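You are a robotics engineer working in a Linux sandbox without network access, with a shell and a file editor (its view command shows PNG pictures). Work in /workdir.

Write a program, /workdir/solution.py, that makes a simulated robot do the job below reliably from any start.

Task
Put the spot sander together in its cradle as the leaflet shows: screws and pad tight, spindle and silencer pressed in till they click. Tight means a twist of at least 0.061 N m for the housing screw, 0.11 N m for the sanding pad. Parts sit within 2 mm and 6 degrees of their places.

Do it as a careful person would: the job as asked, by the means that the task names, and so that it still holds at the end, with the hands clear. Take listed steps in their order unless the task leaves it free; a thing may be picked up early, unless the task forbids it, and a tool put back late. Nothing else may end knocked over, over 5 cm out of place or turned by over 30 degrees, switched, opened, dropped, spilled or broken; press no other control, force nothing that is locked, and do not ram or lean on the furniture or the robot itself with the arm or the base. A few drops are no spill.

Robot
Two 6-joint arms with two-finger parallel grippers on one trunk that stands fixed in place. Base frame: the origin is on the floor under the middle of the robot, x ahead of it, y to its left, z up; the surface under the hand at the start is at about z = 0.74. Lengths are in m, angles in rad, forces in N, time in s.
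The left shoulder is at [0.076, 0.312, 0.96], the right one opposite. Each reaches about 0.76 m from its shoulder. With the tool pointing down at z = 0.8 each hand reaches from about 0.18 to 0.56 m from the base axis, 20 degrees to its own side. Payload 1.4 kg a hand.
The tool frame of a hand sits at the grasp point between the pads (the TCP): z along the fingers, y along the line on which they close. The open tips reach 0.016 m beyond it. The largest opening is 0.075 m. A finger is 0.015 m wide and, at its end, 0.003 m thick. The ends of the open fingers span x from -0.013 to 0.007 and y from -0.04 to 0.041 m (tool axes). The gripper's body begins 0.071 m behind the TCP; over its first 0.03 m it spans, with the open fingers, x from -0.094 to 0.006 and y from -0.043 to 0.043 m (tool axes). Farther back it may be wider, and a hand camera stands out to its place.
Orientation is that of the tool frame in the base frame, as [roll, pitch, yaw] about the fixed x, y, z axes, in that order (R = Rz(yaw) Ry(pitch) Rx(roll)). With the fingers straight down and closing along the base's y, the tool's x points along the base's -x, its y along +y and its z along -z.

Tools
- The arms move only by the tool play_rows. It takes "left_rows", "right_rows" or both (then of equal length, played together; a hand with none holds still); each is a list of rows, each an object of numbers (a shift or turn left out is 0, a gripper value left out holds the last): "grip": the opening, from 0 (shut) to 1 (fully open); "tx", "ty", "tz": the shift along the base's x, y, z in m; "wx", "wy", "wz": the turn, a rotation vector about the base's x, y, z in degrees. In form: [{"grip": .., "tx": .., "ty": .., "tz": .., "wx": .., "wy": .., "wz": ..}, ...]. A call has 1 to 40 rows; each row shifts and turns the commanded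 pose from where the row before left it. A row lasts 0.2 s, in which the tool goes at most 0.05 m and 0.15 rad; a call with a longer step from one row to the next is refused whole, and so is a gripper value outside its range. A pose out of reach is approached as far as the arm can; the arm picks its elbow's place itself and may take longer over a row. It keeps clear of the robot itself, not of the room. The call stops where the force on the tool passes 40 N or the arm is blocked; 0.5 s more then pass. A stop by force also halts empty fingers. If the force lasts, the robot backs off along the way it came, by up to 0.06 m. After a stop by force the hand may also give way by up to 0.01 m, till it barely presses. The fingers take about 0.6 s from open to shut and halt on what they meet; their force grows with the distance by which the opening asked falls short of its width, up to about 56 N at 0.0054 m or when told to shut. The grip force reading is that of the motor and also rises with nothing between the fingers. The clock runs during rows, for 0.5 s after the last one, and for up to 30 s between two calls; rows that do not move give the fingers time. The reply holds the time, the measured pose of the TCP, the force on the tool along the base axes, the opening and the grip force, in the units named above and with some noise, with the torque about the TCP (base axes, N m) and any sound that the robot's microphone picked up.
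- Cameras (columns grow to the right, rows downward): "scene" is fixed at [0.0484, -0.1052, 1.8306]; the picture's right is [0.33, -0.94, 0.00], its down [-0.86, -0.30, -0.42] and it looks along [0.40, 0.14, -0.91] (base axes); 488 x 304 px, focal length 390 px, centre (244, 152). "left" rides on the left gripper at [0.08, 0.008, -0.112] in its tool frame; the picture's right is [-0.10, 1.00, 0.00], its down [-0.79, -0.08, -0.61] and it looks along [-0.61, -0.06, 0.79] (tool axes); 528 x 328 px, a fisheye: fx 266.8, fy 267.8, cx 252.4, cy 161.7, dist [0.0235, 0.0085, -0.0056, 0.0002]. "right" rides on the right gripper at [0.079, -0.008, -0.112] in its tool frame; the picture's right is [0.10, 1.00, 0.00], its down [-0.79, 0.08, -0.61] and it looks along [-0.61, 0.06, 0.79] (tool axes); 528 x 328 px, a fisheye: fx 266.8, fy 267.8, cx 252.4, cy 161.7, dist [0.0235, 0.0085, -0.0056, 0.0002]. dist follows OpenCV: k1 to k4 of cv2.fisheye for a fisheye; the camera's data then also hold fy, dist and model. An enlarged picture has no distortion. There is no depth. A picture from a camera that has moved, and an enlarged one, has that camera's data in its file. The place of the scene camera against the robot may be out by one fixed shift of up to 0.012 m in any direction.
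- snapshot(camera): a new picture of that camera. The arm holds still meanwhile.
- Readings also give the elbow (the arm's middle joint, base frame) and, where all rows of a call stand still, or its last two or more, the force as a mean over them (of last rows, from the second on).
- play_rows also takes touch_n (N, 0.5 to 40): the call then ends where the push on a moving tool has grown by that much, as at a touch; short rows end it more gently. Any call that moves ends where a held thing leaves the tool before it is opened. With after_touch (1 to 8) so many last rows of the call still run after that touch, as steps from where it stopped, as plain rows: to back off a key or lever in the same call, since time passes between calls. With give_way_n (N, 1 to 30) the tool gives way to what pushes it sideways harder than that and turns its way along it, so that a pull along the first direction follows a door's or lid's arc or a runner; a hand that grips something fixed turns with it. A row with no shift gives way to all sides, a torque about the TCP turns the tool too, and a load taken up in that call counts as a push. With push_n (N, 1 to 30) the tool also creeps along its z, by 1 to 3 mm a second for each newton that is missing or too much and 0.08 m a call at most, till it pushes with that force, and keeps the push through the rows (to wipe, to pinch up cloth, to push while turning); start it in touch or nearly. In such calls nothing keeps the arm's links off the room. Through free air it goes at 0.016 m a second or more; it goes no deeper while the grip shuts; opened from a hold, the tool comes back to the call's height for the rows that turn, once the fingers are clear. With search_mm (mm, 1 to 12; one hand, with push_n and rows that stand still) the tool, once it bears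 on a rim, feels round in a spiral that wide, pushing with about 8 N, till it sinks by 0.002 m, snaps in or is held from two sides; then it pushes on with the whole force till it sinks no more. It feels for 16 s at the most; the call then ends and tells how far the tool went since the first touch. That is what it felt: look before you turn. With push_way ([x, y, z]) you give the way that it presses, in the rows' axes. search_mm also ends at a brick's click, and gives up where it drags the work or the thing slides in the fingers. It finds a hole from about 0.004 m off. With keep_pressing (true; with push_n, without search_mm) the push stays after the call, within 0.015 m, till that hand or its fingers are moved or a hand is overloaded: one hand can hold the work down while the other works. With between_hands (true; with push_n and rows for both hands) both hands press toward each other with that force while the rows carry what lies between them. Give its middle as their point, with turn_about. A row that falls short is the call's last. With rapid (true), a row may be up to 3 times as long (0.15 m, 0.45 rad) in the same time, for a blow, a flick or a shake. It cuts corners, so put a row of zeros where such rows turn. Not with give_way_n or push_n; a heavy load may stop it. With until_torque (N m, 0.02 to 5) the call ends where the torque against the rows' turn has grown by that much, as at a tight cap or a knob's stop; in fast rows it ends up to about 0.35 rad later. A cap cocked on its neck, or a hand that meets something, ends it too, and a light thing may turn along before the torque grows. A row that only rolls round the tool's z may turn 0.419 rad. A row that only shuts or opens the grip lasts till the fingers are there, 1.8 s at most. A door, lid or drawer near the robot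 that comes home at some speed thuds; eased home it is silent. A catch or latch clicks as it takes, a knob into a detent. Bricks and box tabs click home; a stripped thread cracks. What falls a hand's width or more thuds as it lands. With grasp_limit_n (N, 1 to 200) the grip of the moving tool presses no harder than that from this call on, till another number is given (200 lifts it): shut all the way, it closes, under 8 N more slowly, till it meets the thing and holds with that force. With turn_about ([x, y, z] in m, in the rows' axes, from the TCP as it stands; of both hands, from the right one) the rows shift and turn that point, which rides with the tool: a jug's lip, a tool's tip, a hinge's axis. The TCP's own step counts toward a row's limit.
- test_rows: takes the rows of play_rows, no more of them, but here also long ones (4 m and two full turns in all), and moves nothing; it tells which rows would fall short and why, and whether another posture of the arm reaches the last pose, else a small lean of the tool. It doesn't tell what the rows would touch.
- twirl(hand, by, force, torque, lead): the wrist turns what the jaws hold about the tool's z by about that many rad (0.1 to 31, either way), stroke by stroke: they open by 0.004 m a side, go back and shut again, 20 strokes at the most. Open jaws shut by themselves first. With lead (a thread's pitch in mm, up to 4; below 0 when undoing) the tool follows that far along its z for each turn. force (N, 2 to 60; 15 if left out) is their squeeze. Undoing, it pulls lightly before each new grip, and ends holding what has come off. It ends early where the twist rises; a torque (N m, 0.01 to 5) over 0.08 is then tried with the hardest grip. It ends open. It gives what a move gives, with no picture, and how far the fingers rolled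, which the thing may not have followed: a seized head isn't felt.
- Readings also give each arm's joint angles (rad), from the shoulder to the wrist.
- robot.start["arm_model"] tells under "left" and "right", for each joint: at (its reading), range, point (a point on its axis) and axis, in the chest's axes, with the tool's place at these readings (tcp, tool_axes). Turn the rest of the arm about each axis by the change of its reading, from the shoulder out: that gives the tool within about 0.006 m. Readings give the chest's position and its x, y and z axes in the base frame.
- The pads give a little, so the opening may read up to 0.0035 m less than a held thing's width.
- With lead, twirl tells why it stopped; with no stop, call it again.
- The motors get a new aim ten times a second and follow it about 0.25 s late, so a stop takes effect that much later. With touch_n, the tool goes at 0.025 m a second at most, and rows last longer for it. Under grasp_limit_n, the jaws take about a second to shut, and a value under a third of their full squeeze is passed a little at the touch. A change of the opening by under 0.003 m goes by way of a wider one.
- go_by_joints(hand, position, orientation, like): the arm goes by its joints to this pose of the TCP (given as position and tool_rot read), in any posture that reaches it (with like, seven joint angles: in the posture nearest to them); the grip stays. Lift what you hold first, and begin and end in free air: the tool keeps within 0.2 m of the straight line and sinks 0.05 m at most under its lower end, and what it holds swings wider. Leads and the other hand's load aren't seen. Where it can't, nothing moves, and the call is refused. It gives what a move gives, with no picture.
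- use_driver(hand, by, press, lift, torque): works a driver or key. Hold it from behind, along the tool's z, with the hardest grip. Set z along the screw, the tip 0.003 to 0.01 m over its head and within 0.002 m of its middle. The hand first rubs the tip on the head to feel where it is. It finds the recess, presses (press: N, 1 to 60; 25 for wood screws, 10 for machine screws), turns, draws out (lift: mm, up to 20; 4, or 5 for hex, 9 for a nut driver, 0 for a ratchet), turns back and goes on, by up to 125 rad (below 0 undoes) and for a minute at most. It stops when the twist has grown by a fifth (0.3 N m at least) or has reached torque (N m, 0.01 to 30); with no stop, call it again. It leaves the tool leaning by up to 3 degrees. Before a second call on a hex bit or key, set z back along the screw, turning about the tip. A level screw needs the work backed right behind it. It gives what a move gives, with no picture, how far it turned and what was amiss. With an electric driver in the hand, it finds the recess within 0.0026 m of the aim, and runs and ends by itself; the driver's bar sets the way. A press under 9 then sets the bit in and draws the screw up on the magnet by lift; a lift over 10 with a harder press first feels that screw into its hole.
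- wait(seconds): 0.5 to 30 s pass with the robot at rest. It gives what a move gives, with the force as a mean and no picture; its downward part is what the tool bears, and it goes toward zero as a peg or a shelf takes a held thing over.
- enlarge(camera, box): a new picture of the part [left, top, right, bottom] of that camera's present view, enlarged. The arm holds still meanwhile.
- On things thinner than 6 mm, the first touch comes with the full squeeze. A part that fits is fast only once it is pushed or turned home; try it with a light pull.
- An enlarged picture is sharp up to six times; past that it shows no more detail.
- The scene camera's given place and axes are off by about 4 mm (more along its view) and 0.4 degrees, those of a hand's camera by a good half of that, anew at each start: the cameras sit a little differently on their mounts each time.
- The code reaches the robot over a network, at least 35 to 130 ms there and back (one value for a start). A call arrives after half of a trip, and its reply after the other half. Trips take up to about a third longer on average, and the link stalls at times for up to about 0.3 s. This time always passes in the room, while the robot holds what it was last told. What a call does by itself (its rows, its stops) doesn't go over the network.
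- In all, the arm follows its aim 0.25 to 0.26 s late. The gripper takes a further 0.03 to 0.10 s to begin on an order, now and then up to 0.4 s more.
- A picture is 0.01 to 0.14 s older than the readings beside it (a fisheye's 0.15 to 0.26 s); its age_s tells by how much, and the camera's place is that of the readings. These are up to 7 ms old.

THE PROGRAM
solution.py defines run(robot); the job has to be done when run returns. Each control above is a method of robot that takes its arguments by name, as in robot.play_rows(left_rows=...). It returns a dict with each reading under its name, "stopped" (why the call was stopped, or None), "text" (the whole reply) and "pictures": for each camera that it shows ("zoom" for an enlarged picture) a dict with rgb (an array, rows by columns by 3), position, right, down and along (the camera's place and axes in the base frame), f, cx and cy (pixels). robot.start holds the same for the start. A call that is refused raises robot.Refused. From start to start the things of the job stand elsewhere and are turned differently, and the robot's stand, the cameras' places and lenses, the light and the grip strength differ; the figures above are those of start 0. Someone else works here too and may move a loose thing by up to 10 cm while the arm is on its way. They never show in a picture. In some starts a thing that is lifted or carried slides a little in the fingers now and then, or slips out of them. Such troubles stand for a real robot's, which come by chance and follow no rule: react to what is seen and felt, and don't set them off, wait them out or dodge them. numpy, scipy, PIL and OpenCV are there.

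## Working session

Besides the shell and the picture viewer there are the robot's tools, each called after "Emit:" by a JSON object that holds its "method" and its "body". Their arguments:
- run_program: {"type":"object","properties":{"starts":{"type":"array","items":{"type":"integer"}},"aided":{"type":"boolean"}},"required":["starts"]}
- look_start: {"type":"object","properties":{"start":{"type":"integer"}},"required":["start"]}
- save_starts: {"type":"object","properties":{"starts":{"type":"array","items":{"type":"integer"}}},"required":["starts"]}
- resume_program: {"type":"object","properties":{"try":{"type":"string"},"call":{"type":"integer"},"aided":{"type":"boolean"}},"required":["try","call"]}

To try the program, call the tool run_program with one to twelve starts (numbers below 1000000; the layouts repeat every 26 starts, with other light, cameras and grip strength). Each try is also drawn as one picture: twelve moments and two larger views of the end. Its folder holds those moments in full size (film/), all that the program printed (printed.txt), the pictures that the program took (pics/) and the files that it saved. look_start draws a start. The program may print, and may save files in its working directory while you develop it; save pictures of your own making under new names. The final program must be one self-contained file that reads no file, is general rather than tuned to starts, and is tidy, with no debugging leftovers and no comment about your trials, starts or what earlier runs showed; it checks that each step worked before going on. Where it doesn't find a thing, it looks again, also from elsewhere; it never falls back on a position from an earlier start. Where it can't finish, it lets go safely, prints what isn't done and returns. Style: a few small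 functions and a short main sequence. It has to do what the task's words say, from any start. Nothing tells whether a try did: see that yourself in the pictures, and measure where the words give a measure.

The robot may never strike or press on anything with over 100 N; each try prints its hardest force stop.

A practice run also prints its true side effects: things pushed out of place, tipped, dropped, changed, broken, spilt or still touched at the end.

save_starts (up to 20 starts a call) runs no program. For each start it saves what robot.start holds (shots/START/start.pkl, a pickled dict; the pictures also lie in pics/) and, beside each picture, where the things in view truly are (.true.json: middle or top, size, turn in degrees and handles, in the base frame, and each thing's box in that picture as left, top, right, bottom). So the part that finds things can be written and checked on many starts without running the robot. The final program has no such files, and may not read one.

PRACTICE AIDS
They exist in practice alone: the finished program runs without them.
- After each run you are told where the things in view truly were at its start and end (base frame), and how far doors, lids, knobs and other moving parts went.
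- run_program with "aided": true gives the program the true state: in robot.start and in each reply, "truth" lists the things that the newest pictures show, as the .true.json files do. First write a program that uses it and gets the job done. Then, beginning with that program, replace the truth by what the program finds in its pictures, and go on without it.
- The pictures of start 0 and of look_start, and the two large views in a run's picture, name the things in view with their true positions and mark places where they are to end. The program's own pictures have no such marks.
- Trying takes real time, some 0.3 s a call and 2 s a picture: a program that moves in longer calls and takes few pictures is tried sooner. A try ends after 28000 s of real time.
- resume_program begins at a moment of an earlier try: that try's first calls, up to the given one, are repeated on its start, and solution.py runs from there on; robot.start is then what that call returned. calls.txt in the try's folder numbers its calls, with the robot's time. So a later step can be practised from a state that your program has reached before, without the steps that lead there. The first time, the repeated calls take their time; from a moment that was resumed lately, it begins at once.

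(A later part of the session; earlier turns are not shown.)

```bash
cd /workdir; cat src/f_plan.py src/g_bench.py
```

```text
# ---------------------------------------------------------------- parts, and the ways to hold them

LEANS = np.arange(-30, 55, 6) * DEG
HEADINGS = np.arange(0, 360, 4) * DEG


Hold = namedtuple('Hold', 'width low force')
Seat = namedtuple('Seat', 'mate pose depth stop clicks thread')
Thread = namedtuple('Thread', 'rest turns light hard torque')
Rack = namedtuple('Rack', 'thing pose')


def hold(width, low, force=40):
    """A hold across a width, with the fingertips so far above the part's foot (mm), and its squeeze."""
    return Hold(width * MM, low * MM, force)


def seat(mate, pose, depth, stop=0, clicks=False, thread=None):
    """A pose on a mate. The part enters a depth above it and is let go a stop above it (mm).

    On a thread it rests that high (m) at first; so many turns with a light grip (N) run it down, and a hard one tests the torque.
    """
    return Seat(mate, pose, depth * MM, stop * MM, clicks, thread)


def lying(tilt, middle, height):
    """The rest of a long part that lies tilted that much, with the point that far up its axis at that height (mm)."""
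    return pose(height * MM * UP, rot((0, tilt * DEG, 0))) @ flat(0, 0, -middle * MM)


def grasps_for(low, leans=LEANS, headings=HEADINGS, inset=0):
    """Tool poses in a part's frame, by lean and heading; the part's axis crosses the pads near their lowest corner."""
    def grasp(heading, lean):
        aside = 2.8 * MM * np.clip(lean / (25 * DEG), -1, 1)
        height = low + (5 * MM - abs(aside)) * abs(np.sin(lean))
        return tool(height * UP, heading, lean) @ flat(-0.55 * MM - aside, 0, inset - 0.016)
    return np.array([[grasp(heading, lean) for heading in headings] for lean in leans])


class Thing:
    """Something on the bench; it has a place once it has been found. It looks the same after a turn by its period
    (0 if round), and may lie on the table in any of its rests."""

    def __init__(self, name, shape, period=0, place=None, rack=None, rests=(np.eye(4),)):
        self.name, self.shape, self.period, self.rests = name, shape, period * DEG, rests
        self.place, self.rack, self.home, self.sits = place, rack, rack, None
        self.group = [(shape, np.eye(4))]

    @property
    def T(self):
        if self.sits is not None:
            return self.seat.mate.T @ self.sits
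        if self.rack:
            return None if self.rack.thing.T is None else self.rack.thing.T @ self.rack.pose
        return self.place

    goal = T


class Part(Thing):
    """A part of the sander. It lies loose or stands in a rack, until it sits on its mate; its weight is in N."""

    def __init__(self, name, shape, period, weight, hold, seat, play=(0.3, 0.5), rack=None, rests=(np.eye(4),), **ways):
        super().__init__(name, shape, period, None, rack, rests)
        self.weight, self.hold, self.seat = weight, hold, seat
        self.turns_left = seat.thread.turns if seat.thread else 0
        self.play = doubt((play[0], play[0], 0.1), (0.1, 0.1, play[1]))
        self.grasps = grasps_for(hold.low, **ways) if hold else None

    @property
    def goal(self):
        mate = self.seat.mate
        return (mate.goal if mate.sits is None else mate.T) @ self.seat.pose

    def seats(self):
        """The poses on its mate that are as good as each other."""
        return np.array([self.seat.pose @ flat(yaw=a) for a in np.arange(0, 6.28, self.period or 4 * DEG)])

    def balls(self):
        """Balls that fill its round or boxed outline."""
        balls = []
        for s in self.shape.solids:
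            r, z0, z1 = s[2:] if s.ndim == 1 else (self.shape.high[0], self.shape.low[2], self.shape.high[2])
            size = min(r, (z1 - z0) / 2, 4 * MM)
            for z in np.linspace(z0 + size, z1 - size, int((z1 - z0) / 0.008) + 1):
                for ring in {r - size, (r - size) / 2}:
                    balls += [(*polar(ring, a), z, size) for a in np.linspace(0, 360, int(ring / MM) + 1, endpoint=False)]
        return np.array(balls)


def clearance(poses, balls, obstacles, most=0.02, floor=-np.inf):
    """For each tool pose, how far the balls stay from the obstacles, up to `most`."""
    points, found = carry(poses, balls[:, :3]), np.full(len(poses), most)
    low, high = points.min(1), points.max(1)
    for shape, T in obstacles:
        corners = carry(T, np.array(np.meshgrid(*zip(shape.low, shape.high))).reshape(3, -1).T)
        a, b = corners.min(0) - most, corners.max(0) + most
        if ((low < b + 0.04) & (high > a - 0.04)).all(1).any():
            i, j = np.nonzero(((points > a - balls[:, 3:]) & (points < b + balls[:, 3:])).all(2))
            np.minimum.at(found, i, shape.distance(carry(inv(T), points[i, j]), floor - T[2, 3]) - balls[j, 3])
    return found


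def reach_ease(arm, tools, rise):
    """How easily the arm takes these tool poses, and the same a rise higher; minus infinity if it can't."""
    room = np.minimum(arm.slack(tools), arm.slack(shifted(tools, rise * UP)) + 0.02)
    q = arm.model.read_joints(tools)
    camera = carry(tools, [arm.lens[:3, 3]])[..., 0, 2]
    lean = np.arcsin(np.clip(-tools[..., 2, 0], -1, 1))
    roll = np.abs(tools[..., 2, 1])
    ease = np.minimum(room, 0.2) / 0.2 - 0.7 * np.abs(lean - 12 * DEG) - 0.1 * np.abs(q[..., 5]) - roll
    return np.where((room > 0.04) & (camera > 0.022) & (roll < 0.45), ease - 30 * np.maximum(0.035 - camera, 0), -np.inf)


def hold_ease(arm, tools, width, rise, obstacles, floor=-np.inf):
    """reach_ease, counting also how much room the hand has there and on its way up."""
    ease = reach_ease(arm, tools, rise)
    tips = [(x, side * (width + OPENING) / 2, 0.016) for x in (-4.5 * MM, 5.6 * MM) for side in (-1, 1)]
    ease[carry(tools, tips)[..., 2].min(-1) < 0] = -np.inf
    able, balls = ease > -np.inf, hand_balls(width + OPENING)
    if able.any():
        room = np.min([clearance(shifted(tools[able], up * UP), hand_balls(w), obstacles, 7 * MM, floor)
                       for up, w in ((0, width), (0, width + OPENING), (0.015, width + OPENING), (0.035, width + OPENING))], 0)
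        over_table = carry(tools[able], balls[:, :3])[..., 2] - balls[:, 3] - 0.15 * (0.016 - balls[:, 2]).clip(0, 0.08)
        room = np.minimum(room, over_table[:, balls[:, 2] < -0.01].min(1))
        ease[able] += np.where(room > 0.3 * MM, 1.5 * np.sqrt(np.maximum(room, 0) / (7 * MM)) - 1.5, -np.inf)
    return ease


OPENING = 9 * MM


def any_turn(part, ease):
    """For each grasp, the best ease among the turns that leave the part looking the same."""
    steps = round(part.period / (2 * np.pi) * ease.shape[1]) or 1
    return np.max([np.roll(ease, k, 1) for k in range(0, ease.shape[1], steps)], 0)


def both(a, b):
    return np.minimum(a, b) + 0.2 * np.maximum(np.maximum(a, b), -9)


# ---------------------------------------------------------------- ways through the air

def raised(arm, T, height):
    """T lifted to that height, and drawn in toward the shoulder as far as the reach demands."""
    a = arm.bearing(T[:3, 3])
    poses = np.array([shifted(T, [-k * np.cos(a), -k * np.sin(a), height - T[2, 3]]) for k in np.arange(0, 0.2, 0.004)])
    room = arm.slack(poses)
    return poses[np.argmax(np.minimum(room, 0.04))]


def climb(arm, T, height):
    return [raised(arm, T, z) for z in np.linspace(T[2, 3], height, max(int((height - T[2, 3]) / 0.02 + 1.9), 0))[1:]]


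def route(arm, goal, balls, obstacles):
    """The lowest way to the goal that keeps clear: the poses of its climb, and those of its descent."""
    best = (-np.inf, [], [goal])
    for height in (0, 0.07, 0.1, 0.13, 0.16, 0.19, 0.23):
        up, down = climb(arm, arm.T, height), climb(arm, goal, height)[::-1] + [goal]
        q = joints(arm.hand, shifted(np.array([arm.T] + up + down), -arm.model.base))
        poses = shifted(np.array([T for a, b in zip(q, q[1:]) for T in sweep(arm.hand, a, b, 0.012)]), arm.model.base)
        poses = np.array([arm.T, *poses])
        room = clearance(poses, balls, obstacles)
        room = np.minimum(room, (carry(poses, balls[:, :3])[..., 2] - balls[:, 3]).min(1))
        gone = np.r_[0, np.cumsum(np.linalg.norm(np.diff(poses[:, :3, 3], axis=0), axis=1))]
        need = np.minimum(np.minimum(room[0] + 0.12 * gone, room[-1] + 0.12 * (gone[-1] - gone)) - 2.5 * MM, 0.015)
        best = max(best, ((room - need).min() - 0.002 * height, up, down), key=lambda way: way[0])
        if (room >= need).all():
            return up, down
    return best[1:]


# ---------------------------------------------------------------- the bench with its parts, and both arms

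def at(x, y, z, degrees=0):
    return flat(x * MM, y * MM, z * MM, degrees * DEG)


def level(T, z=0.0):
    return flat(*T[:2, 3], z, yaw_of(T))


def resting(T, rest):
    """A measured pose, put at the height and the tilt of that rest."""
    return flat(*T[:2, 3], rest[2, 3], yaw_of(T @ inv(rest))) @ pose(R=rest[:3, :3])


def at_rest(thing, T):
    """A measured pose, put into the rest on the table that it is near to; None if the thing lies askew."""
    for rest in thing.rests:
        if abs(carry(T, thing.shape.middle) - carry(rest, thing.shape.middle))[2] < 7 * MM and T[:3, 2] @ resting(T, rest)[:3, 2] > 0.99:
            return resting(T, rest)


AHEAD = np.array([0.5, 0.0, TABLE])
SCREW_THREAD, PAD_THREAD = Thread(5.1 * MM, 6.5, 28, 56, 0.12), Thread(3.5 * MM, 3.15, 8, 12, 0.2)
SLOTS = [at(*polar(12.4, a), 2, a) for a in range(0, 360, 72)]


class Bench:
    """The things and both arms. Until the cradle is found, the bench frame stands straight ahead of the robot."""

    def __init__(self, robot):
        self.robot = robot
        self.arms = [Arm(robot, hand, -AHEAD) for hand in ('left', 'right')]
        self.busy = self.arms[0]
        self.cradle = cradle = Thing('cradle', CRADLE, place=np.eye(4))
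        self.trunk = Thing('trunk', TRUNK, place=flat(*-AHEAD[:2]))
        self.racks = vanes, screws, pads = Thing('vane rack', VANE_RACK), Thing('screw rack', SCREW_RACK), Thing('pad rack', PAD_RACK)
        self.leaflet = Thing('leaflet', LEAFLET)
        self.fixtures = [cradle, self.trunk, *self.racks, Thing('key', HEX_KEY, rack=Rack(pads, np.eye(4))), self.leaflet]
        self.head = head = Part('head', HEAD, 360, 0, None, seat(cradle, np.eye(4), 0), (0.5, 0.7))
        self.bronze = Part('bronze plate', BRONZE_PLATE, 360, 2, hold(56, 2.2), seat(head, at(0, 0, 38), 34))
        self.rotor = Part('rotor', ROTOR, 72, 1, hold(32, 12), seat(self.bronze, at(0, 0, 6, -90), 2), (0.6, 4))
        self.cylinder = Part('cylinder', CYLINDER, 360, 2.4, hold(56, 10), seat(head, at(0, 0, 46), 26))
        self.vanes = [Part('vane', VANE, 180, 0, hold(2.9, 11.5, 20), seat(self.rotor, slot, 20, 11), (1, 2),
                           Rack(vanes, at(0, y, 7)), headings=(0, np.pi)) for slot, y in zip(SLOTS, VANE_PLACES)]
        self.grey = Part('grey plate', GREY_PLATE, 360, 1, hold(56, 2.2), seat(head, at(0, 0, 66), 6))
        self.bearings = [Part('first bearing', BEARING, 0, 0.3, hold(28, 4.4), seat(head, at(0, 0, 35), 3, 1)),
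                         Part('second bearing', BEARING, 0, 0.3, hold(28, 4.4), seat(self.grey, at(0, 0, 3), 5, 2.5))]
        self.housing = Part('housing', HOUSING, 360, 2.3, hold(36, 46, 50), seat(head, at(0, 0, 38), 36), (0.4, 1))
        self.screws = [Part('screw', SCREW, 0, 0.1, hold(8, 48.5), seat(self.housing, at(*hole, -6.2), 50, 16, thread=SCREW_THREAD),
                            rack=Rack(screws, at(0, y, 9))) for hole, y in zip(SCREW_HOLES, SCREW_PLACES)]
        self.spindle = Part('spindle', SPINDLE, 0, 2, hold(40, 67, 50), seat(self.housing, at(0, 0, -3.9), 59.5, 2, clicks=True),
                            rests=[lying(76.2, 38, 14)], leans=np.arange(-102, 103, 6) * DEG, inset=5 * MM)
        self.silencer = Part('silencer', SILENCER, 0, 0.3, hold(13.9, 18), seat(head, at(*SILENCER_HOLE, 28.7), 8, 1.5, clicks=True),
                             rack=Rack(screws, at(0, -2, 36)))
        self.pad = Part('pad', PAD, 0, 0.4, hold(62, 17), seat(self.spindle, at(0, 0, 68), 8, 3.7, thread=PAD_THREAD),
                        rack=Rack(pads, at(0, 45, 36)))
        self.parts = [head, self.bearings[0], self.bronze, self.rotor, self.cylinder, *self.vanes, self.grey, self.bearings[1],
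                      self.housing, *self.screws, self.spindle, self.silencer, self.pad]
        head.sits = head.seat.pose

    def centre_on(self, p):
        """Moves the bench frame to that point of the table."""
        self.trunk.place = shifted(self.trunk.place, -p)
        for arm in self.arms:
            arm.model.base[:] -= p

    def free_slots(self, *taken):
        taken = [vane.seat.pose for vane in self.vanes if vane.sits is not None or vane in taken]
        return [slot for slot in SLOTS if all(np.linalg.norm(gap(slot, T)[:3]) > 5 * MM for T in taken)]

    def standing_in(self, rack):
        return [rack] + [part for part in self.parts if part.rack and part.rack.thing is rack]

    def other(self, arm):
        return self.arms[arm is self.arms[0]]

    def obstacles(self, *left_out):
        left_out += tuple(arm.held for arm in self.arms)
        return [(t.shape, t.T) for t in self.fixtures + self.parts if t.T is not None and t not in left_out]

    def sander(self):
        """The cradle and what is fitted in it so far."""
        return [self.cradle] + [p for p in self.parts if p.sits is not None]

    def travel(self, arm, goal, width=None):
        self.busy, arm.lead, balls = arm, arm.LEAD, hand_balls(max(arm.width, width or 0))
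        if arm.held:
            own = arm.held.balls()
            balls = np.vstack([balls, np.c_[carry(arm.in_hand, own[:, :3]), own[:, 3]]])
        up, down = route(arm, goal, balls, self.obstacles() + self.other(arm).limbs())
        if arm.go(*up, *up[-1:], *down[:1], *down, width=width):
            raise Trouble(f'the {arm.hand} arm was stopped on its way')
        off = gap(arm.T, goal)
        if arm.unsure or np.linalg.norm(off[:3]) > 0.014 or np.linalg.norm(off[3:]) > 3 * DEG:
            log('   resync', fmt(off))
            arm.find_aim()
            arm.go(goal)
        if np.linalg.norm(gap(arm.T, goal)[:3]) > 0.03:
            raise Trouble(f'the {arm.hand} arm does not get there')

    def park(self, arm):
        side = 1 if arm.hand == 'left' else -1
        T = tool(np.array([0.29, 0.35 * side, 0.94]) + arm.model.base, 0.2 * side, 10 * DEG)
        if np.linalg.norm(gap(arm.T, T)[:3]) > 0.03:
            self.travel(arm, T)

    def look(self, arm, p, radius, *subjects):
        """A view in which all but the subjects block the sight."""
        view = arm.look(p, radius)
        things = self.obstacles(*subjects) + self.other(arm).body()
        things += [(a.held.shape, a.T @ a.in_hand) for a in self.arms if a.held and a.held not in subjects]
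        view.blockers += [(shape, T, 1.5 * MM) for shape, T in things]
        return view

    def viewpoint(self, arm, p, distance, offset=0.0, lean=10 * DEG):
        """The tool pose nearest to that lean from which the camera has p in sight, clear of the fingers."""
        for lean in np.arange(lean, 60 * DEG, 4 * DEG):
            T = tool((0, 0, 0), arm.bearing(p) + offset, lean)
            T = shifted(T, p - carry(T @ arm.lens, [0, -distance * np.sin(12 * DEG), distance * np.cos(12 * DEG)]))
            while clearance(T[None], hand_balls(WIDEST), self.obstacles())[0] < 0.015 or T[2, 3] < 0.04:
                T = shifted(T, 0.01 * UP)
            if arm.slack(T) > 0.16:
                break
        return T

    def sight_on(self, arm, things, p, radius, reach, cov=np.zeros((6, 6))):
        """Corrects the arm by a look at things that stand together, the first of them at a place known to cov.
        Returns the view, placed where they show it to be."""
        base = things[0]
        for wider in (1, 1.5):
            view = self.look(arm, np.array(p), radius * wider, *things)
            group, fits = [(t.shape, inv(base.T) @ t.T) for t in things], []
            for farther in (1, 2.5):
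                fits.append(search(view, group, base.T, doubt(10, min(150 * reach * farther, 4)), reach * farther, enough=0.65))
                if fits[-1].match > 0.62:
                    break
            found = max(fits, key=lambda found: found.match)
            if found.match > 0.42:
                seen_from = inv(found.T) @ view.T
                base.place = arm.learn(view, found, base.T, cov)
                arm.pin(view, base.T @ seen_from)
                return view
        raise Trouble(f'the {base.name} is out of sight')

    def sight(self, arm, p=(0, -0.005, 0.04), radius=0.075, reach=0.008):
        return self.sight_on(arm, self.sander(), p, radius, reach)

    def refit(self, view, part, among, cov, reach=0):
        """Measures in such a view how one of those things stands, with all that sits on it."""
        others, own = view.blockers, [t for t in among if t is part or t.sits is not None and t.seat.mate is part]
        group = [(t.shape, inv(part.T) @ t.T) for t in own]
        view.blockers = [b for b in others if b[0] is not part.shape] + [(t.shape, t.T, 0.3 * MM) for t in among if t not in own]
        found = search(view, group, part.T, cov, reach, enough=0.6) if reach else fit([view], group, part.T, cov, (6, 4, 3, 2))
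        view.blockers = others
        return found

    def locate(self, arm, part, reach):
        """Measures where a part stands in its rack, or lies within reach of where it was; tells whether it showed."""
        if part.rack:
            return self.locate_in_rack(arm, part, reach)
        middle, tilt = carry(part.T, part.shape.middle), 6 if at_rest(part, part.T) is None else 3
        view = self.look(arm, middle, part.shape.radius + reach + 0.004, part)
        fits = []
        for turn in (0, 8, -8, 16, -16) if part.T[2, 2] < 0.9 else (0,):
            fits.append(search(view, part.group, turned(part.T, middle, turn * DEG), doubt(10, (tilt, tilt, 10)), reach, part.period, 0.7))
            if fits[-1].match > 0.6:
                break
        found = max(fits, key=lambda found: found.match)
        if found.match > 0.5:
            rest = at_rest(part, found.T)
            part.place = found.T if rest is None else arm.learn(view, found, rest, doubt((100, 100, 0.2), (0.2, 0.2, 90)))
        return found.match > 0.5

    def locate_in_rack(self, arm, part, reach):
        rack, top = part.rack.thing, carry(part.T, part.shape.high * UP * 0.7)
        if rack is self.cradle:
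            view = self.sight(arm, (top + 0.03 * UP) / 2, 0.07 + part.shape.high[0] / 2)
            found = self.refit(view, part, self.sander() + [part], doubt(2, (3, 3, 5)), 0.005)
        else:
            view = self.sight_on(arm, self.standing_in(rack), top, 0.055, reach, doubt((3, 3, 0.1), (0.1, 0.1, 0.5)))
            found = self.refit(view, part, self.standing_in(rack), doubt((0.6, 0.6, 0.15), 5 if part.shape is VANE else 2), 0.0025)
        log('   in rack', found.match, fmt(gap(part.T, found.T)), fp(rack.T))
        if found.match > 0.4:
            part.rack = Rack(rack, inv(rack.T) @ found.T)
        return found.match > 0.4

    def seat_ease(self, arm, part, tools):
        """How easily the arm takes the part in with the tool at these poses, which are for the part fully home."""
        floor = part.goal[2, 3] + part.seat.stop + part.hold.low + 3 * MM
        rise = part.seat.depth - part.seat.stop + 0.012
        ease = hold_ease(arm, shifted(tools, part.seat.stop * UP), part.hold.width, rise, self.obstacles(part), floor)
        return ease - np.maximum(np.arccos(np.minimum(-tools[..., 2, 2], 1)) - 20 * DEG, 0)

    def goal_ease(self, arm, part):
        if part in self.vanes:
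            return np.max([any_turn(part, self.seat_ease(arm, part, self.rotor.T @ slot @ part.grasps)) for slot in self.free_slots()], 0)
        return any_turn(part, self.seat_ease(arm, part, part.goal @ part.grasps))

    def pick_ease(self, arm, part):
        tools, obstacles = part.T @ part.grasps, self.obstacles(part)
        ease = hold_ease(arm, tools, part.hold.width, 0.03, obstacles)
        able = ease > -np.inf
        cameras = carry(shifted(tools[able], hover(part) * UP), [arm.lens[:3, 3]])[:, 0]
        top = carry(part.T, part.shape.middle) + UP * (part.shape.high[2] - part.shape.middle[2]) * part.T[2, 2]
        ease[able] -= 2 * hidden_from(top, cameras, [(shape, T, 0.4 * part.hold.width * (top[2] < 0.025)) for shape, T in obstacles])
        return ease


def hover(part):
    """How far over its grasp the hand stands to look at a part."""
    return (part.shape.high[2] - part.hold.low + 0.02) if part.T is None or part.T[2, 2] > 0.9 else 0.045
```

```bash
cd /workdir; cat src/h_hands.py
```

```text
# ---------------------------------------------------------------- picking up and setting down

def best_grasp(bench, part, onward=True):
    """The arm and the grasp that suit where the part is, and onward also where it goes."""
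    eases = [bench.pick_ease(arm, part) for arm in bench.arms]
    if onward:
        eases = [both(ease, bench.goal_ease(arm, part)) if ease.max() > -np.inf else ease for arm, ease in zip(bench.arms, eases)]
    k, i, j = np.unravel_index(np.argmax(eases), np.shape(eases))
    return bench.arms[k], part.grasps[i, j], np.max(eases)


def far_grasp(bench, part):
    """The arm and a grasp on the near side of a part that lies just beyond the usual reach."""
    place, p = part.place, part.place[:3, 3]
    inward = unit(min(((SHOULDER[arm.hand] + arm.model.base - p) * [1, 1, 0] for arm in bench.arms), key=np.linalg.norm))
    part.place = shifted(place, 0.014 * inward)
    arm, grasp, ease = best_grasp(bench, part, onward=False)
    part.place = place
    return arm, inv(place) @ shifted(place @ grasp, 0.006 * inward), ease


def pick(bench, arm, part, grasp):
    """Takes a part; returns False, and leaves it, if a close look shows it so far off that the grasp needs a new thought."""
    bench.park(bench.other(arm))
    bench.travel(arm, shifted(part.T @ grasp, hover(part) * UP), min(part.hold.width + OPENING + 0.003, WIDEST))
    planned = part.T
    if not bench.locate(arm, part, 0.018):
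        raise Trouble(f'the {part.name} is not where it was')
    off = gap(planned @ grasp, part.T @ grasp)
    log('   located', fmt(off))
    if np.linalg.norm(off[:3]) > 0.008 or np.linalg.norm(off[3:]) > 7 * DEG:
        return False
    close_on(bench, arm, part, grasp)
    rise, rack = 0.02, part.rack
    if rack:
        rise += 0.015 + (part.goal[2, 3] + part.seat.depth if rack.thing is bench.cradle else rack.thing.shape.high[2]) - part.T[2, 3]
    arm.held, arm.in_hand, part.rack = part, squared(part, inv(arm.T) @ part.T), None
    log('   width', arm.width * 1e3, 'in hand err', fmt(gap(inv(grasp), arm.in_hand)[:3]))
    arm.rise(max(rise, 0.02))
    see_held(bench, arm, play=0.3 if rack else 1.5)
    return True


def close_on(bench, arm, part, grasp):
    """Comes down and grips a part. In a rack, which shows just where the fingers are, it does so until they are right."""
    for high in (hover(part) - 0.014, 0, 0):
        if not arm.settle(part.T @ grasp, max(high, 0.01)):
            raise Trouble(f'the hand does not get to the {part.name}')
        arm.grip(0, grasp_limit_n=part.hold.force)
        gripped = abs(arm.width - part.hold.width + 1.5 * MM) < 2.5 * MM and arm.width > part.hold.width / 2
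        if part.rack:
            bench.locate(arm, part, 0.006)
        if gripped and (not part.rack or np.linalg.norm(gap(part.T @ grasp, arm.T)[:3]) < 2.8 * MM):
            return
        if not part.rack:
            break
        log('   regrip', arm.width * 1e3, fmt(gap(part.T @ grasp, arm.T)))
        arm.grip(min(part.hold.width + OPENING, WIDEST))
    raise Trouble(f'the fingers missed the {part.name}')


def squared(part, in_hand):
    """A part's pose in the tool frame once the pads have centred it and set it square."""
    R = rot(np.cross(in_hand[:3, 2], unit(in_hand[:3, 2] * [1, 0, 1]))) @ in_hand[:3, :3]
    if part.shape is VANE or not part.period:
        side = np.sign(R[1, 1]) if part.period else -1 if R[0, 2] > 0 else 1
        R = np.array([np.cross([0, side, 0], R[:, 2]), [0, side, 0], R[:, 2]]).T
    grip = part.hold.low * UP
    return pose(carry(in_hand, grip) * [1, 0, 1] - R @ grip, R)


def see_held(bench, arm, view=None, play=0.3):
    """Measures how the part sits in the fingers. It may have slid down, or turned between the pads."""
    part, T = arm.held, arm.T @ arm.in_hand
    view = view or bench.look(arm, carry(T, part.shape.middle), part.shape.radius + 0.008, part)
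    if len(view.edges(part.group, T)) < 15:
        return
    closing, axis = arm.T[:3, 1], T[:3, 2]
    to_foot = np.eye(6)
    to_foot[:3, 3:] = np.cross(axis * part.hold.low, np.eye(3)).T
    fits, thin = [], part.shape in (SCREW, VANE)
    for play, slide, swing, reach in ((play / 2, 0.2, 1.5, 0.004), (0.6, 2, 6, 0.01)) if thin else ((play, 1.5, 1.5, 0.004), (2, 4, 6, 0.012)):
        cov = doubt((play, play, slide), 0.4)
        cov[3:, 3:] += (swing * DEG) ** 2 * (np.outer(closing, closing) + np.outer(axis, axis) * (part.shape is not VANE))
        fits.append(search(view, part.group, T, to_foot @ cov @ to_foot.T, reach, enough=0.6))
        if fits[-1].match > 0.55:
            break
    found = fits[-1] if fits[-1].match > fits[0].match + 0.08 else fits[0]
    if play > 1 or VERBOSE: log('   held', [round(float(f.match), 2) for f in fits], fmt(gap(arm.in_hand, inv(arm.T) @ found.T)))
    if found.match < 0.35:
        raise Trouble(f'the {part.name} does not show in the fingers')
    arm.in_hand = inv(arm.T) @ found.T


def let_go(bench, arm):
    """Opens the fingers a little and draws them up, clear of the part."""
    part = arm.held
    arm.held = None
    arm.go(arm.T)
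    arm.grip(min(part.hold.width + 0.006, WIDEST))
    arm.rise(hover(part) + 0.01, 0.01)


def better_place(bench, arm):
    """A free place on the table for the held part, from where a hand can take it on to its seat."""
    part, obstacles = arm.held, bench.obstacles()
    own = shifted(part.rests[0], -carry(part.rests[0], part.shape.middle) * [1, 1, 0])
    spots = np.array([flat(x, y) for x in np.arange(-0.19, 0.13, 0.02) for y in np.arange(-0.4, 0.41, 0.02)])
    ring = np.array([(*polar(part.shape.radius * k, a), 0.01, 0) for a in range(0, 360, 30) for k in (0.5, 1)])
    room = clearance(spots, ring, obstacles, 0.035)
    chosen = []
    for k in np.argsort(-room + 0.02 * np.abs(spots[:, 1, 3])):
        if room[k] > 0.012 and all(np.linalg.norm(spots[k, :2, 3] - T[:2, 3]) > 0.045 for T in chosen):
            chosen.append(spots[k])
    places = np.array([T @ flat(yaw=a * DEG) @ own for T in chosen[:24] for a in range(0, 360, 12)])
    ease = hold_ease(arm, places @ inv(arm.in_hand), part.hold.width, 0.03, obstacles)
    places, ease = places[ease > -np.inf], ease[ease > -np.inf]
    if not len(places):
        raise Trouble(f'there is no room for the {part.name}')
    onward = np.full(len(places), -9.0)
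    for other in bench.arms:
        goal = bench.goal_ease(other, part)
        if goal.max() > -np.inf:
            able = goal > goal.max() - 0.8
            onward = np.maximum(onward, both(reach_ease(other, places[:, None] @ part.grasps[able], 0.03), goal[able]).max(1))
    best = []
    for k in np.argsort(-both(ease, onward))[:30:3]:
        part.place = places[k]
        best.append((both(ease[k], max(best_grasp(bench, part)[2], -9)), k))
        if best[-1][0] > 0.6:
            break
    log('   better place', best, fp(places[max(best)[1]]))
    return places[max(best)[1]]


def set_down(bench, arm):
    part, place = arm.held, better_place(bench, arm)
    T = place @ inv(arm.in_hand)
    bench.travel(arm, shifted(T, 0.02 * UP))
    arm.go(shifted(T, -0.005 * UP), step=0.004)
    part.place = shifted(place, (arm.T[:3, 3] - T[:3, 3]) * [1, 1, 0])
    let_go(bench, arm)


def choose_twin(bench, first, second):
    """Of two loose parts that are alike, lets the first be the one that is easier to take to its seat."""
    ease = best_grasp(bench, first)[2]
    first.place, second.place = second.place, first.place
    if best_grasp(bench, first)[2] < ease:
        first.place, second.place = second.place, first.place


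def fetch(bench, part):
    """Takes a part with a hold that suits its seat, if need be by way of another place; returns the arm."""
    relays = 0
    for _ in range(8):
        arm, grasp, ease = best_grasp(bench, part)
        direct = ease > -np.inf
        if direct and not relays and not part.home:
            at_seat = any_turn(part, bench.seat_ease(arm, part, part.goal @ part.grasps))[(part.grasps == grasp).all((2, 3))].max()
            direct = at_seat > max(bench.goal_ease(other, part).max() for other in bench.arms) - 0.45
        log('#####', part.name, arm.hand, 'ease', ease, 'direct', direct, 'lean', lean_of(grasp))
        if not direct:
            arm, grasp, ease = best_grasp(bench, part, onward=False)
        if ease == -np.inf and not part.rack:
            arm, grasp, ease = far_grasp(bench, part)
        if ease == -np.inf:
            break
        if pick(bench, arm, part, grasp):
            if direct:
                return arm
            set_down(bench, arm)
            relays += 1
    raise Trouble(f'no hand can take the {part.name} to its seat')


# ---------------------------------------------------------------- putting a part in

def choose_seat(bench, arm, poses):
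    """Of the poses on its mate that are as good as each other, gives the held part the one that suits the hold."""
    part = arm.held
    ease = bench.seat_ease(arm, part, part.seat.mate.T @ poses @ inv(arm.in_hand))
    part.seat = part.seat._replace(pose=poses[ease.argmax()])
    log('   seat ease', ease.max(), 'heading', head_of(over_seat(arm, 0)), 'lean', lean_of(over_seat(arm, 0)))


def see_mate(bench, view, part):
    mate = part.seat.mate
    found = bench.refit(view, mate, bench.sander(), mate.play)
    if found.match > 0.4:
        mate.sits = level(inv(mate.seat.mate.T) @ found.T, mate.sits[2, 3])


def see_both(bench, arm):
    """Looks at the held part and at its mate in one picture; returns the nudge that would take the part home."""
    part, T = arm.held, arm.T @ arm.in_hand
    low, high = np.array([*part.goal[:2, 3] * 0.7, max(part.goal[2, 3] - 0.03, 0.02)]), carry(T, part.shape.high * UP)
    view = bench.sight(arm, (low + high) / 2, max(0.058, np.linalg.norm(high - low) / 2 + part.shape.high[0]))
    see_mate(bench, view, part)
    view.blockers = [b for b in view.blockers if b[0] is not part.shape] + [(t.shape, t.T, 0.3 * MM) for t in bench.sander()]
    if part.shape is not VANE or (arm.T @ arm.in_hand)[2, 3] > part.goal[2, 3] + part.seat.depth + MM:
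        see_held(bench, arm, view)
    return gap(arm.T @ arm.in_hand, part.goal)


def outward(arm):
    """The level directions away from the shoulder and across."""
    a = arm.model.true_joints(arm.q)[0]
    return np.array([[np.cos(a), np.sin(a), 0], [-np.sin(a), np.cos(a), 0]])


def over_seat(arm, height, aside=(0, 0)):
    """The tool's pose with the held part that high over its goal, and that far outward and across."""
    return shifted(arm.held.goal, height * UP + aside @ outward(arm)) @ inv(arm.in_hand)


def align(bench, arm, aside, fine):
    """Brings the held part over its seat, and leaves in the arm's lead what it took to get it there."""
    height = arm.held.seat.depth + 5 * MM
    for k in range(7):
        aims = arm.drop(over_seat(arm, height, aside), fine=fine)
        arm.move(aims, 0.02)
        see_both(bench, arm)
        T = over_seat(arm, height, aside)
        miss = gap(arm.T @ arm.in_hand, T @ arm.in_hand)
        out, across = outward(arm) @ miss[:3]
        log('   miss out %.2f across %.2f z %.1f' % (out / MM, across / MM, miss[2] / MM), miss[3:] / DEG, fine, (arm.lead * 1e3).round())
        coarse, fine = not fine, abs(arm.change_for(T)[0]) < 0.006
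        done = fine and abs(across) < 0.35 * MM and abs(out) < 1.2 * MM and abs(miss[2]) < 3.2 * MM and np.abs(miss[3:]).max() < 1.7 * DEG
        aim = aims[-1] + arm.change_for(T, fine) * (0.8 if coarse else 0.6) * ([0, 1, 1, 1, 0, 0] if done else 1)
        if coarse and fine:
            aim[0] = arm.q[0]
        arm.lead_by(aim - arm.aim_for(T))
        if done:
            break


LANDINGS = np.array([(-1, 0.2), (-2, 0.2), (-1, 0), (0, 0.2), (-2.5, 0.6), (-1.5, -0.3), (-0.5, 0.9), (-1.5, -0.6)]) * MM


def feel_in(bench, arm):
    """Lowers the held part until it has entered its seat, and tells how high over its goal it then is.

    A part pressed on a rim slides most easily outward, so it lands a little inward and is swept across the mouth.
    """
    depth, stop = arm.held.seat.depth, arm.held.seat.stop
    for k, aside in enumerate(LANDINGS):
        align(bench, arm, aside, k > 0)
        arm.go(*[over_seat(arm, depth - down * MM, aside) for down in range(-4, 6)])
        for nudge in range(3):
            miss = see_both(bench, arm)
            (out, across), inside = outward(arm) @ miss[:3], depth + miss[2]
            log('   down', nudge, 'out %.2f across %.2f' % (out / MM, across / MM), 'in by %.1f' % (inside / MM), miss[3:] / DEG)
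            if inside > min(1.8 * MM, 0.55 * (depth - stop)) and np.hypot(out, across) < 1.1 * MM + (0.3 if arm.held.shape is SCREW else 0.15) * inside:
                return -miss[2]
            if nudge == 2 or abs(across) > 1.2 * MM or out < -1.6 * MM:
                break
            if nudge == 0 and (out > 0.3 * MM or inside < -0.3 * MM):
                arm.shove((min(inside, 0) - 2 * MM) * UP + (out + 2.5 * MM) * (out > 0) * outward(arm)[0], 0.001)
            else:
                arm.wiggle(0.03 if inside > MM else 0.02)
        if inside > 2 * MM:
            arm.rise(inside + 0.008, 0.005)
    raise Trouble(f'the {arm.held.name} does not go in')


def slide_home(bench, arm, height):
    """Lowers a part that has entered its seat to where it is let go, or as far as it will go."""
    depth, stop = arm.held.seat.depth, arm.held.seat.stop
    near = 0.7 * MM
    for extra in np.array([3, 3, 6, 6, 9]) * MM:
        if height < stop + near:
            return
        if near > 0.7 * MM:
            arm.wiggle(0.025)
        arm.go(*[over_seat(arm, h) for h in np.arange(height - 0.012, stop, -0.012)], over_seat(arm, stop - extra), step=0.004)
        miss = see_both(bench, arm)
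        log('   home', extra / MM, 'out %.2f across %.2f' % tuple(outward(arm) @ miss[:3] / MM), 'height %.1f' % (-miss[2] / MM), miss[3:] / DEG)
        height, near = -miss[2], np.clip((depth - stop) / 3, 1.6 * MM, 3 * MM)


def click_home(bench, arm):
    """Presses the held part down, ever harder, until it clicks."""
    q = arm.aim_for(over_seat(arm, 0))
    for force in (4, 8, 12, 16, 22):
        if not arm.clicked:
            arm.press(q, force)
    arm.move([q], 0.015)
    log('   clicked', arm.clicked, fmt(gap(arm.T @ arm.in_hand, arm.held.goal)))
    if not arm.clicked:
        raise Trouble(f'the {arm.held.name} does not click')


def check_seat(bench, arm, part):
    """Looks for a part in or on its seat. It then sits there, or stands on the cradle to be taken again; tells whether it showed."""
    seat, rest = part.seat, part.seat.thread.rest if part.seat.thread else 0
    height = part.T[2, 3] - part.goal[2, 3] if part.sits is not None else rest
    part.sits, part.rack = None, Rack(bench.cradle, shifted(part.goal, height * UP))
    view = bench.sight(arm, (carry(part.T, part.shape.high * UP) + 0.03 * UP) / 2, 0.06 + part.shape.high[0] / 2 + 0.1 * part.T[2, 3])
    see_mate(bench, view, part)
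    part.rack = Rack(bench.cradle, shifted(part.goal, height * UP))
    play = 0.15 if part.shape is SCREW else 0.5
    found = bench.refit(view, part, bench.sander() + [part], doubt((play, play, 3), (4 * play, 4 * play, 4)), 0.004)
    for height in np.arange(0, seat.depth + 0.004, 0.006) if found.match < (0.45 if part.shape is VANE else 0.6) else ():
        part.rack = Rack(bench.cradle, shifted(part.goal, height * UP))
        other = bench.refit(view, part, bench.sander() + [part], doubt(3, (5, 5, 8)), 0.008)
        found = other if other.match > found.match + 0.08 and other.count > 0.7 * found.count else found
    off = gap(part.goal, found.T)
    log('   result', found.match, found.count, fmt(off))
    part.rack = Rack(bench.cradle, found.T) if found.match > 0.45 else None
    high, aside, tilt = (3.5, 3.5, 12) if part.shape is VANE else (2.5 if seat.clicks or seat.thread else 1.3, 1.8, 3)
    if part.rack and off[2] < rest + high * MM and np.hypot(*off[:2]) < aside * MM and np.hypot(*off[3:5]) < tilt * DEG:
        part.sits, part.rack = level(inv(seat.mate.T) @ found.T, seat.pose[2, 3] + off[2] * bool(seat.thread)), None
    return found.match > 0.45


def put_in(bench, arm):
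    """Takes the held part to its seat, lets it go there and looks how it sits."""
    part = arm.held
    choose_seat(bench, arm, np.array([slot @ flat(yaw=a) for slot in bench.free_slots() for a in (0, np.pi)])
                if part in bench.vanes else part.seats())
    bench.travel(arm, over_seat(arm, part.seat.depth + 0.018))
    see_both(bench, arm)
    arm.clicked = False
    slide_home(bench, arm, feel_in(bench, arm))
    if part in bench.vanes:
        turn_rotor(bench, arm)
        arm.shove(3.5 * MM * unit((bench.rotor.T[:3, 3] - part.goal[:3, 3]) * [1, 1, 0]), 0.002)
    if part.seat.clicks:
        click_home(bench, arm)
    let_go(bench, arm)
    if not check_seat(bench, arm, part):
        raise Trouble(f'the {part.name} does not show in its seat')
```

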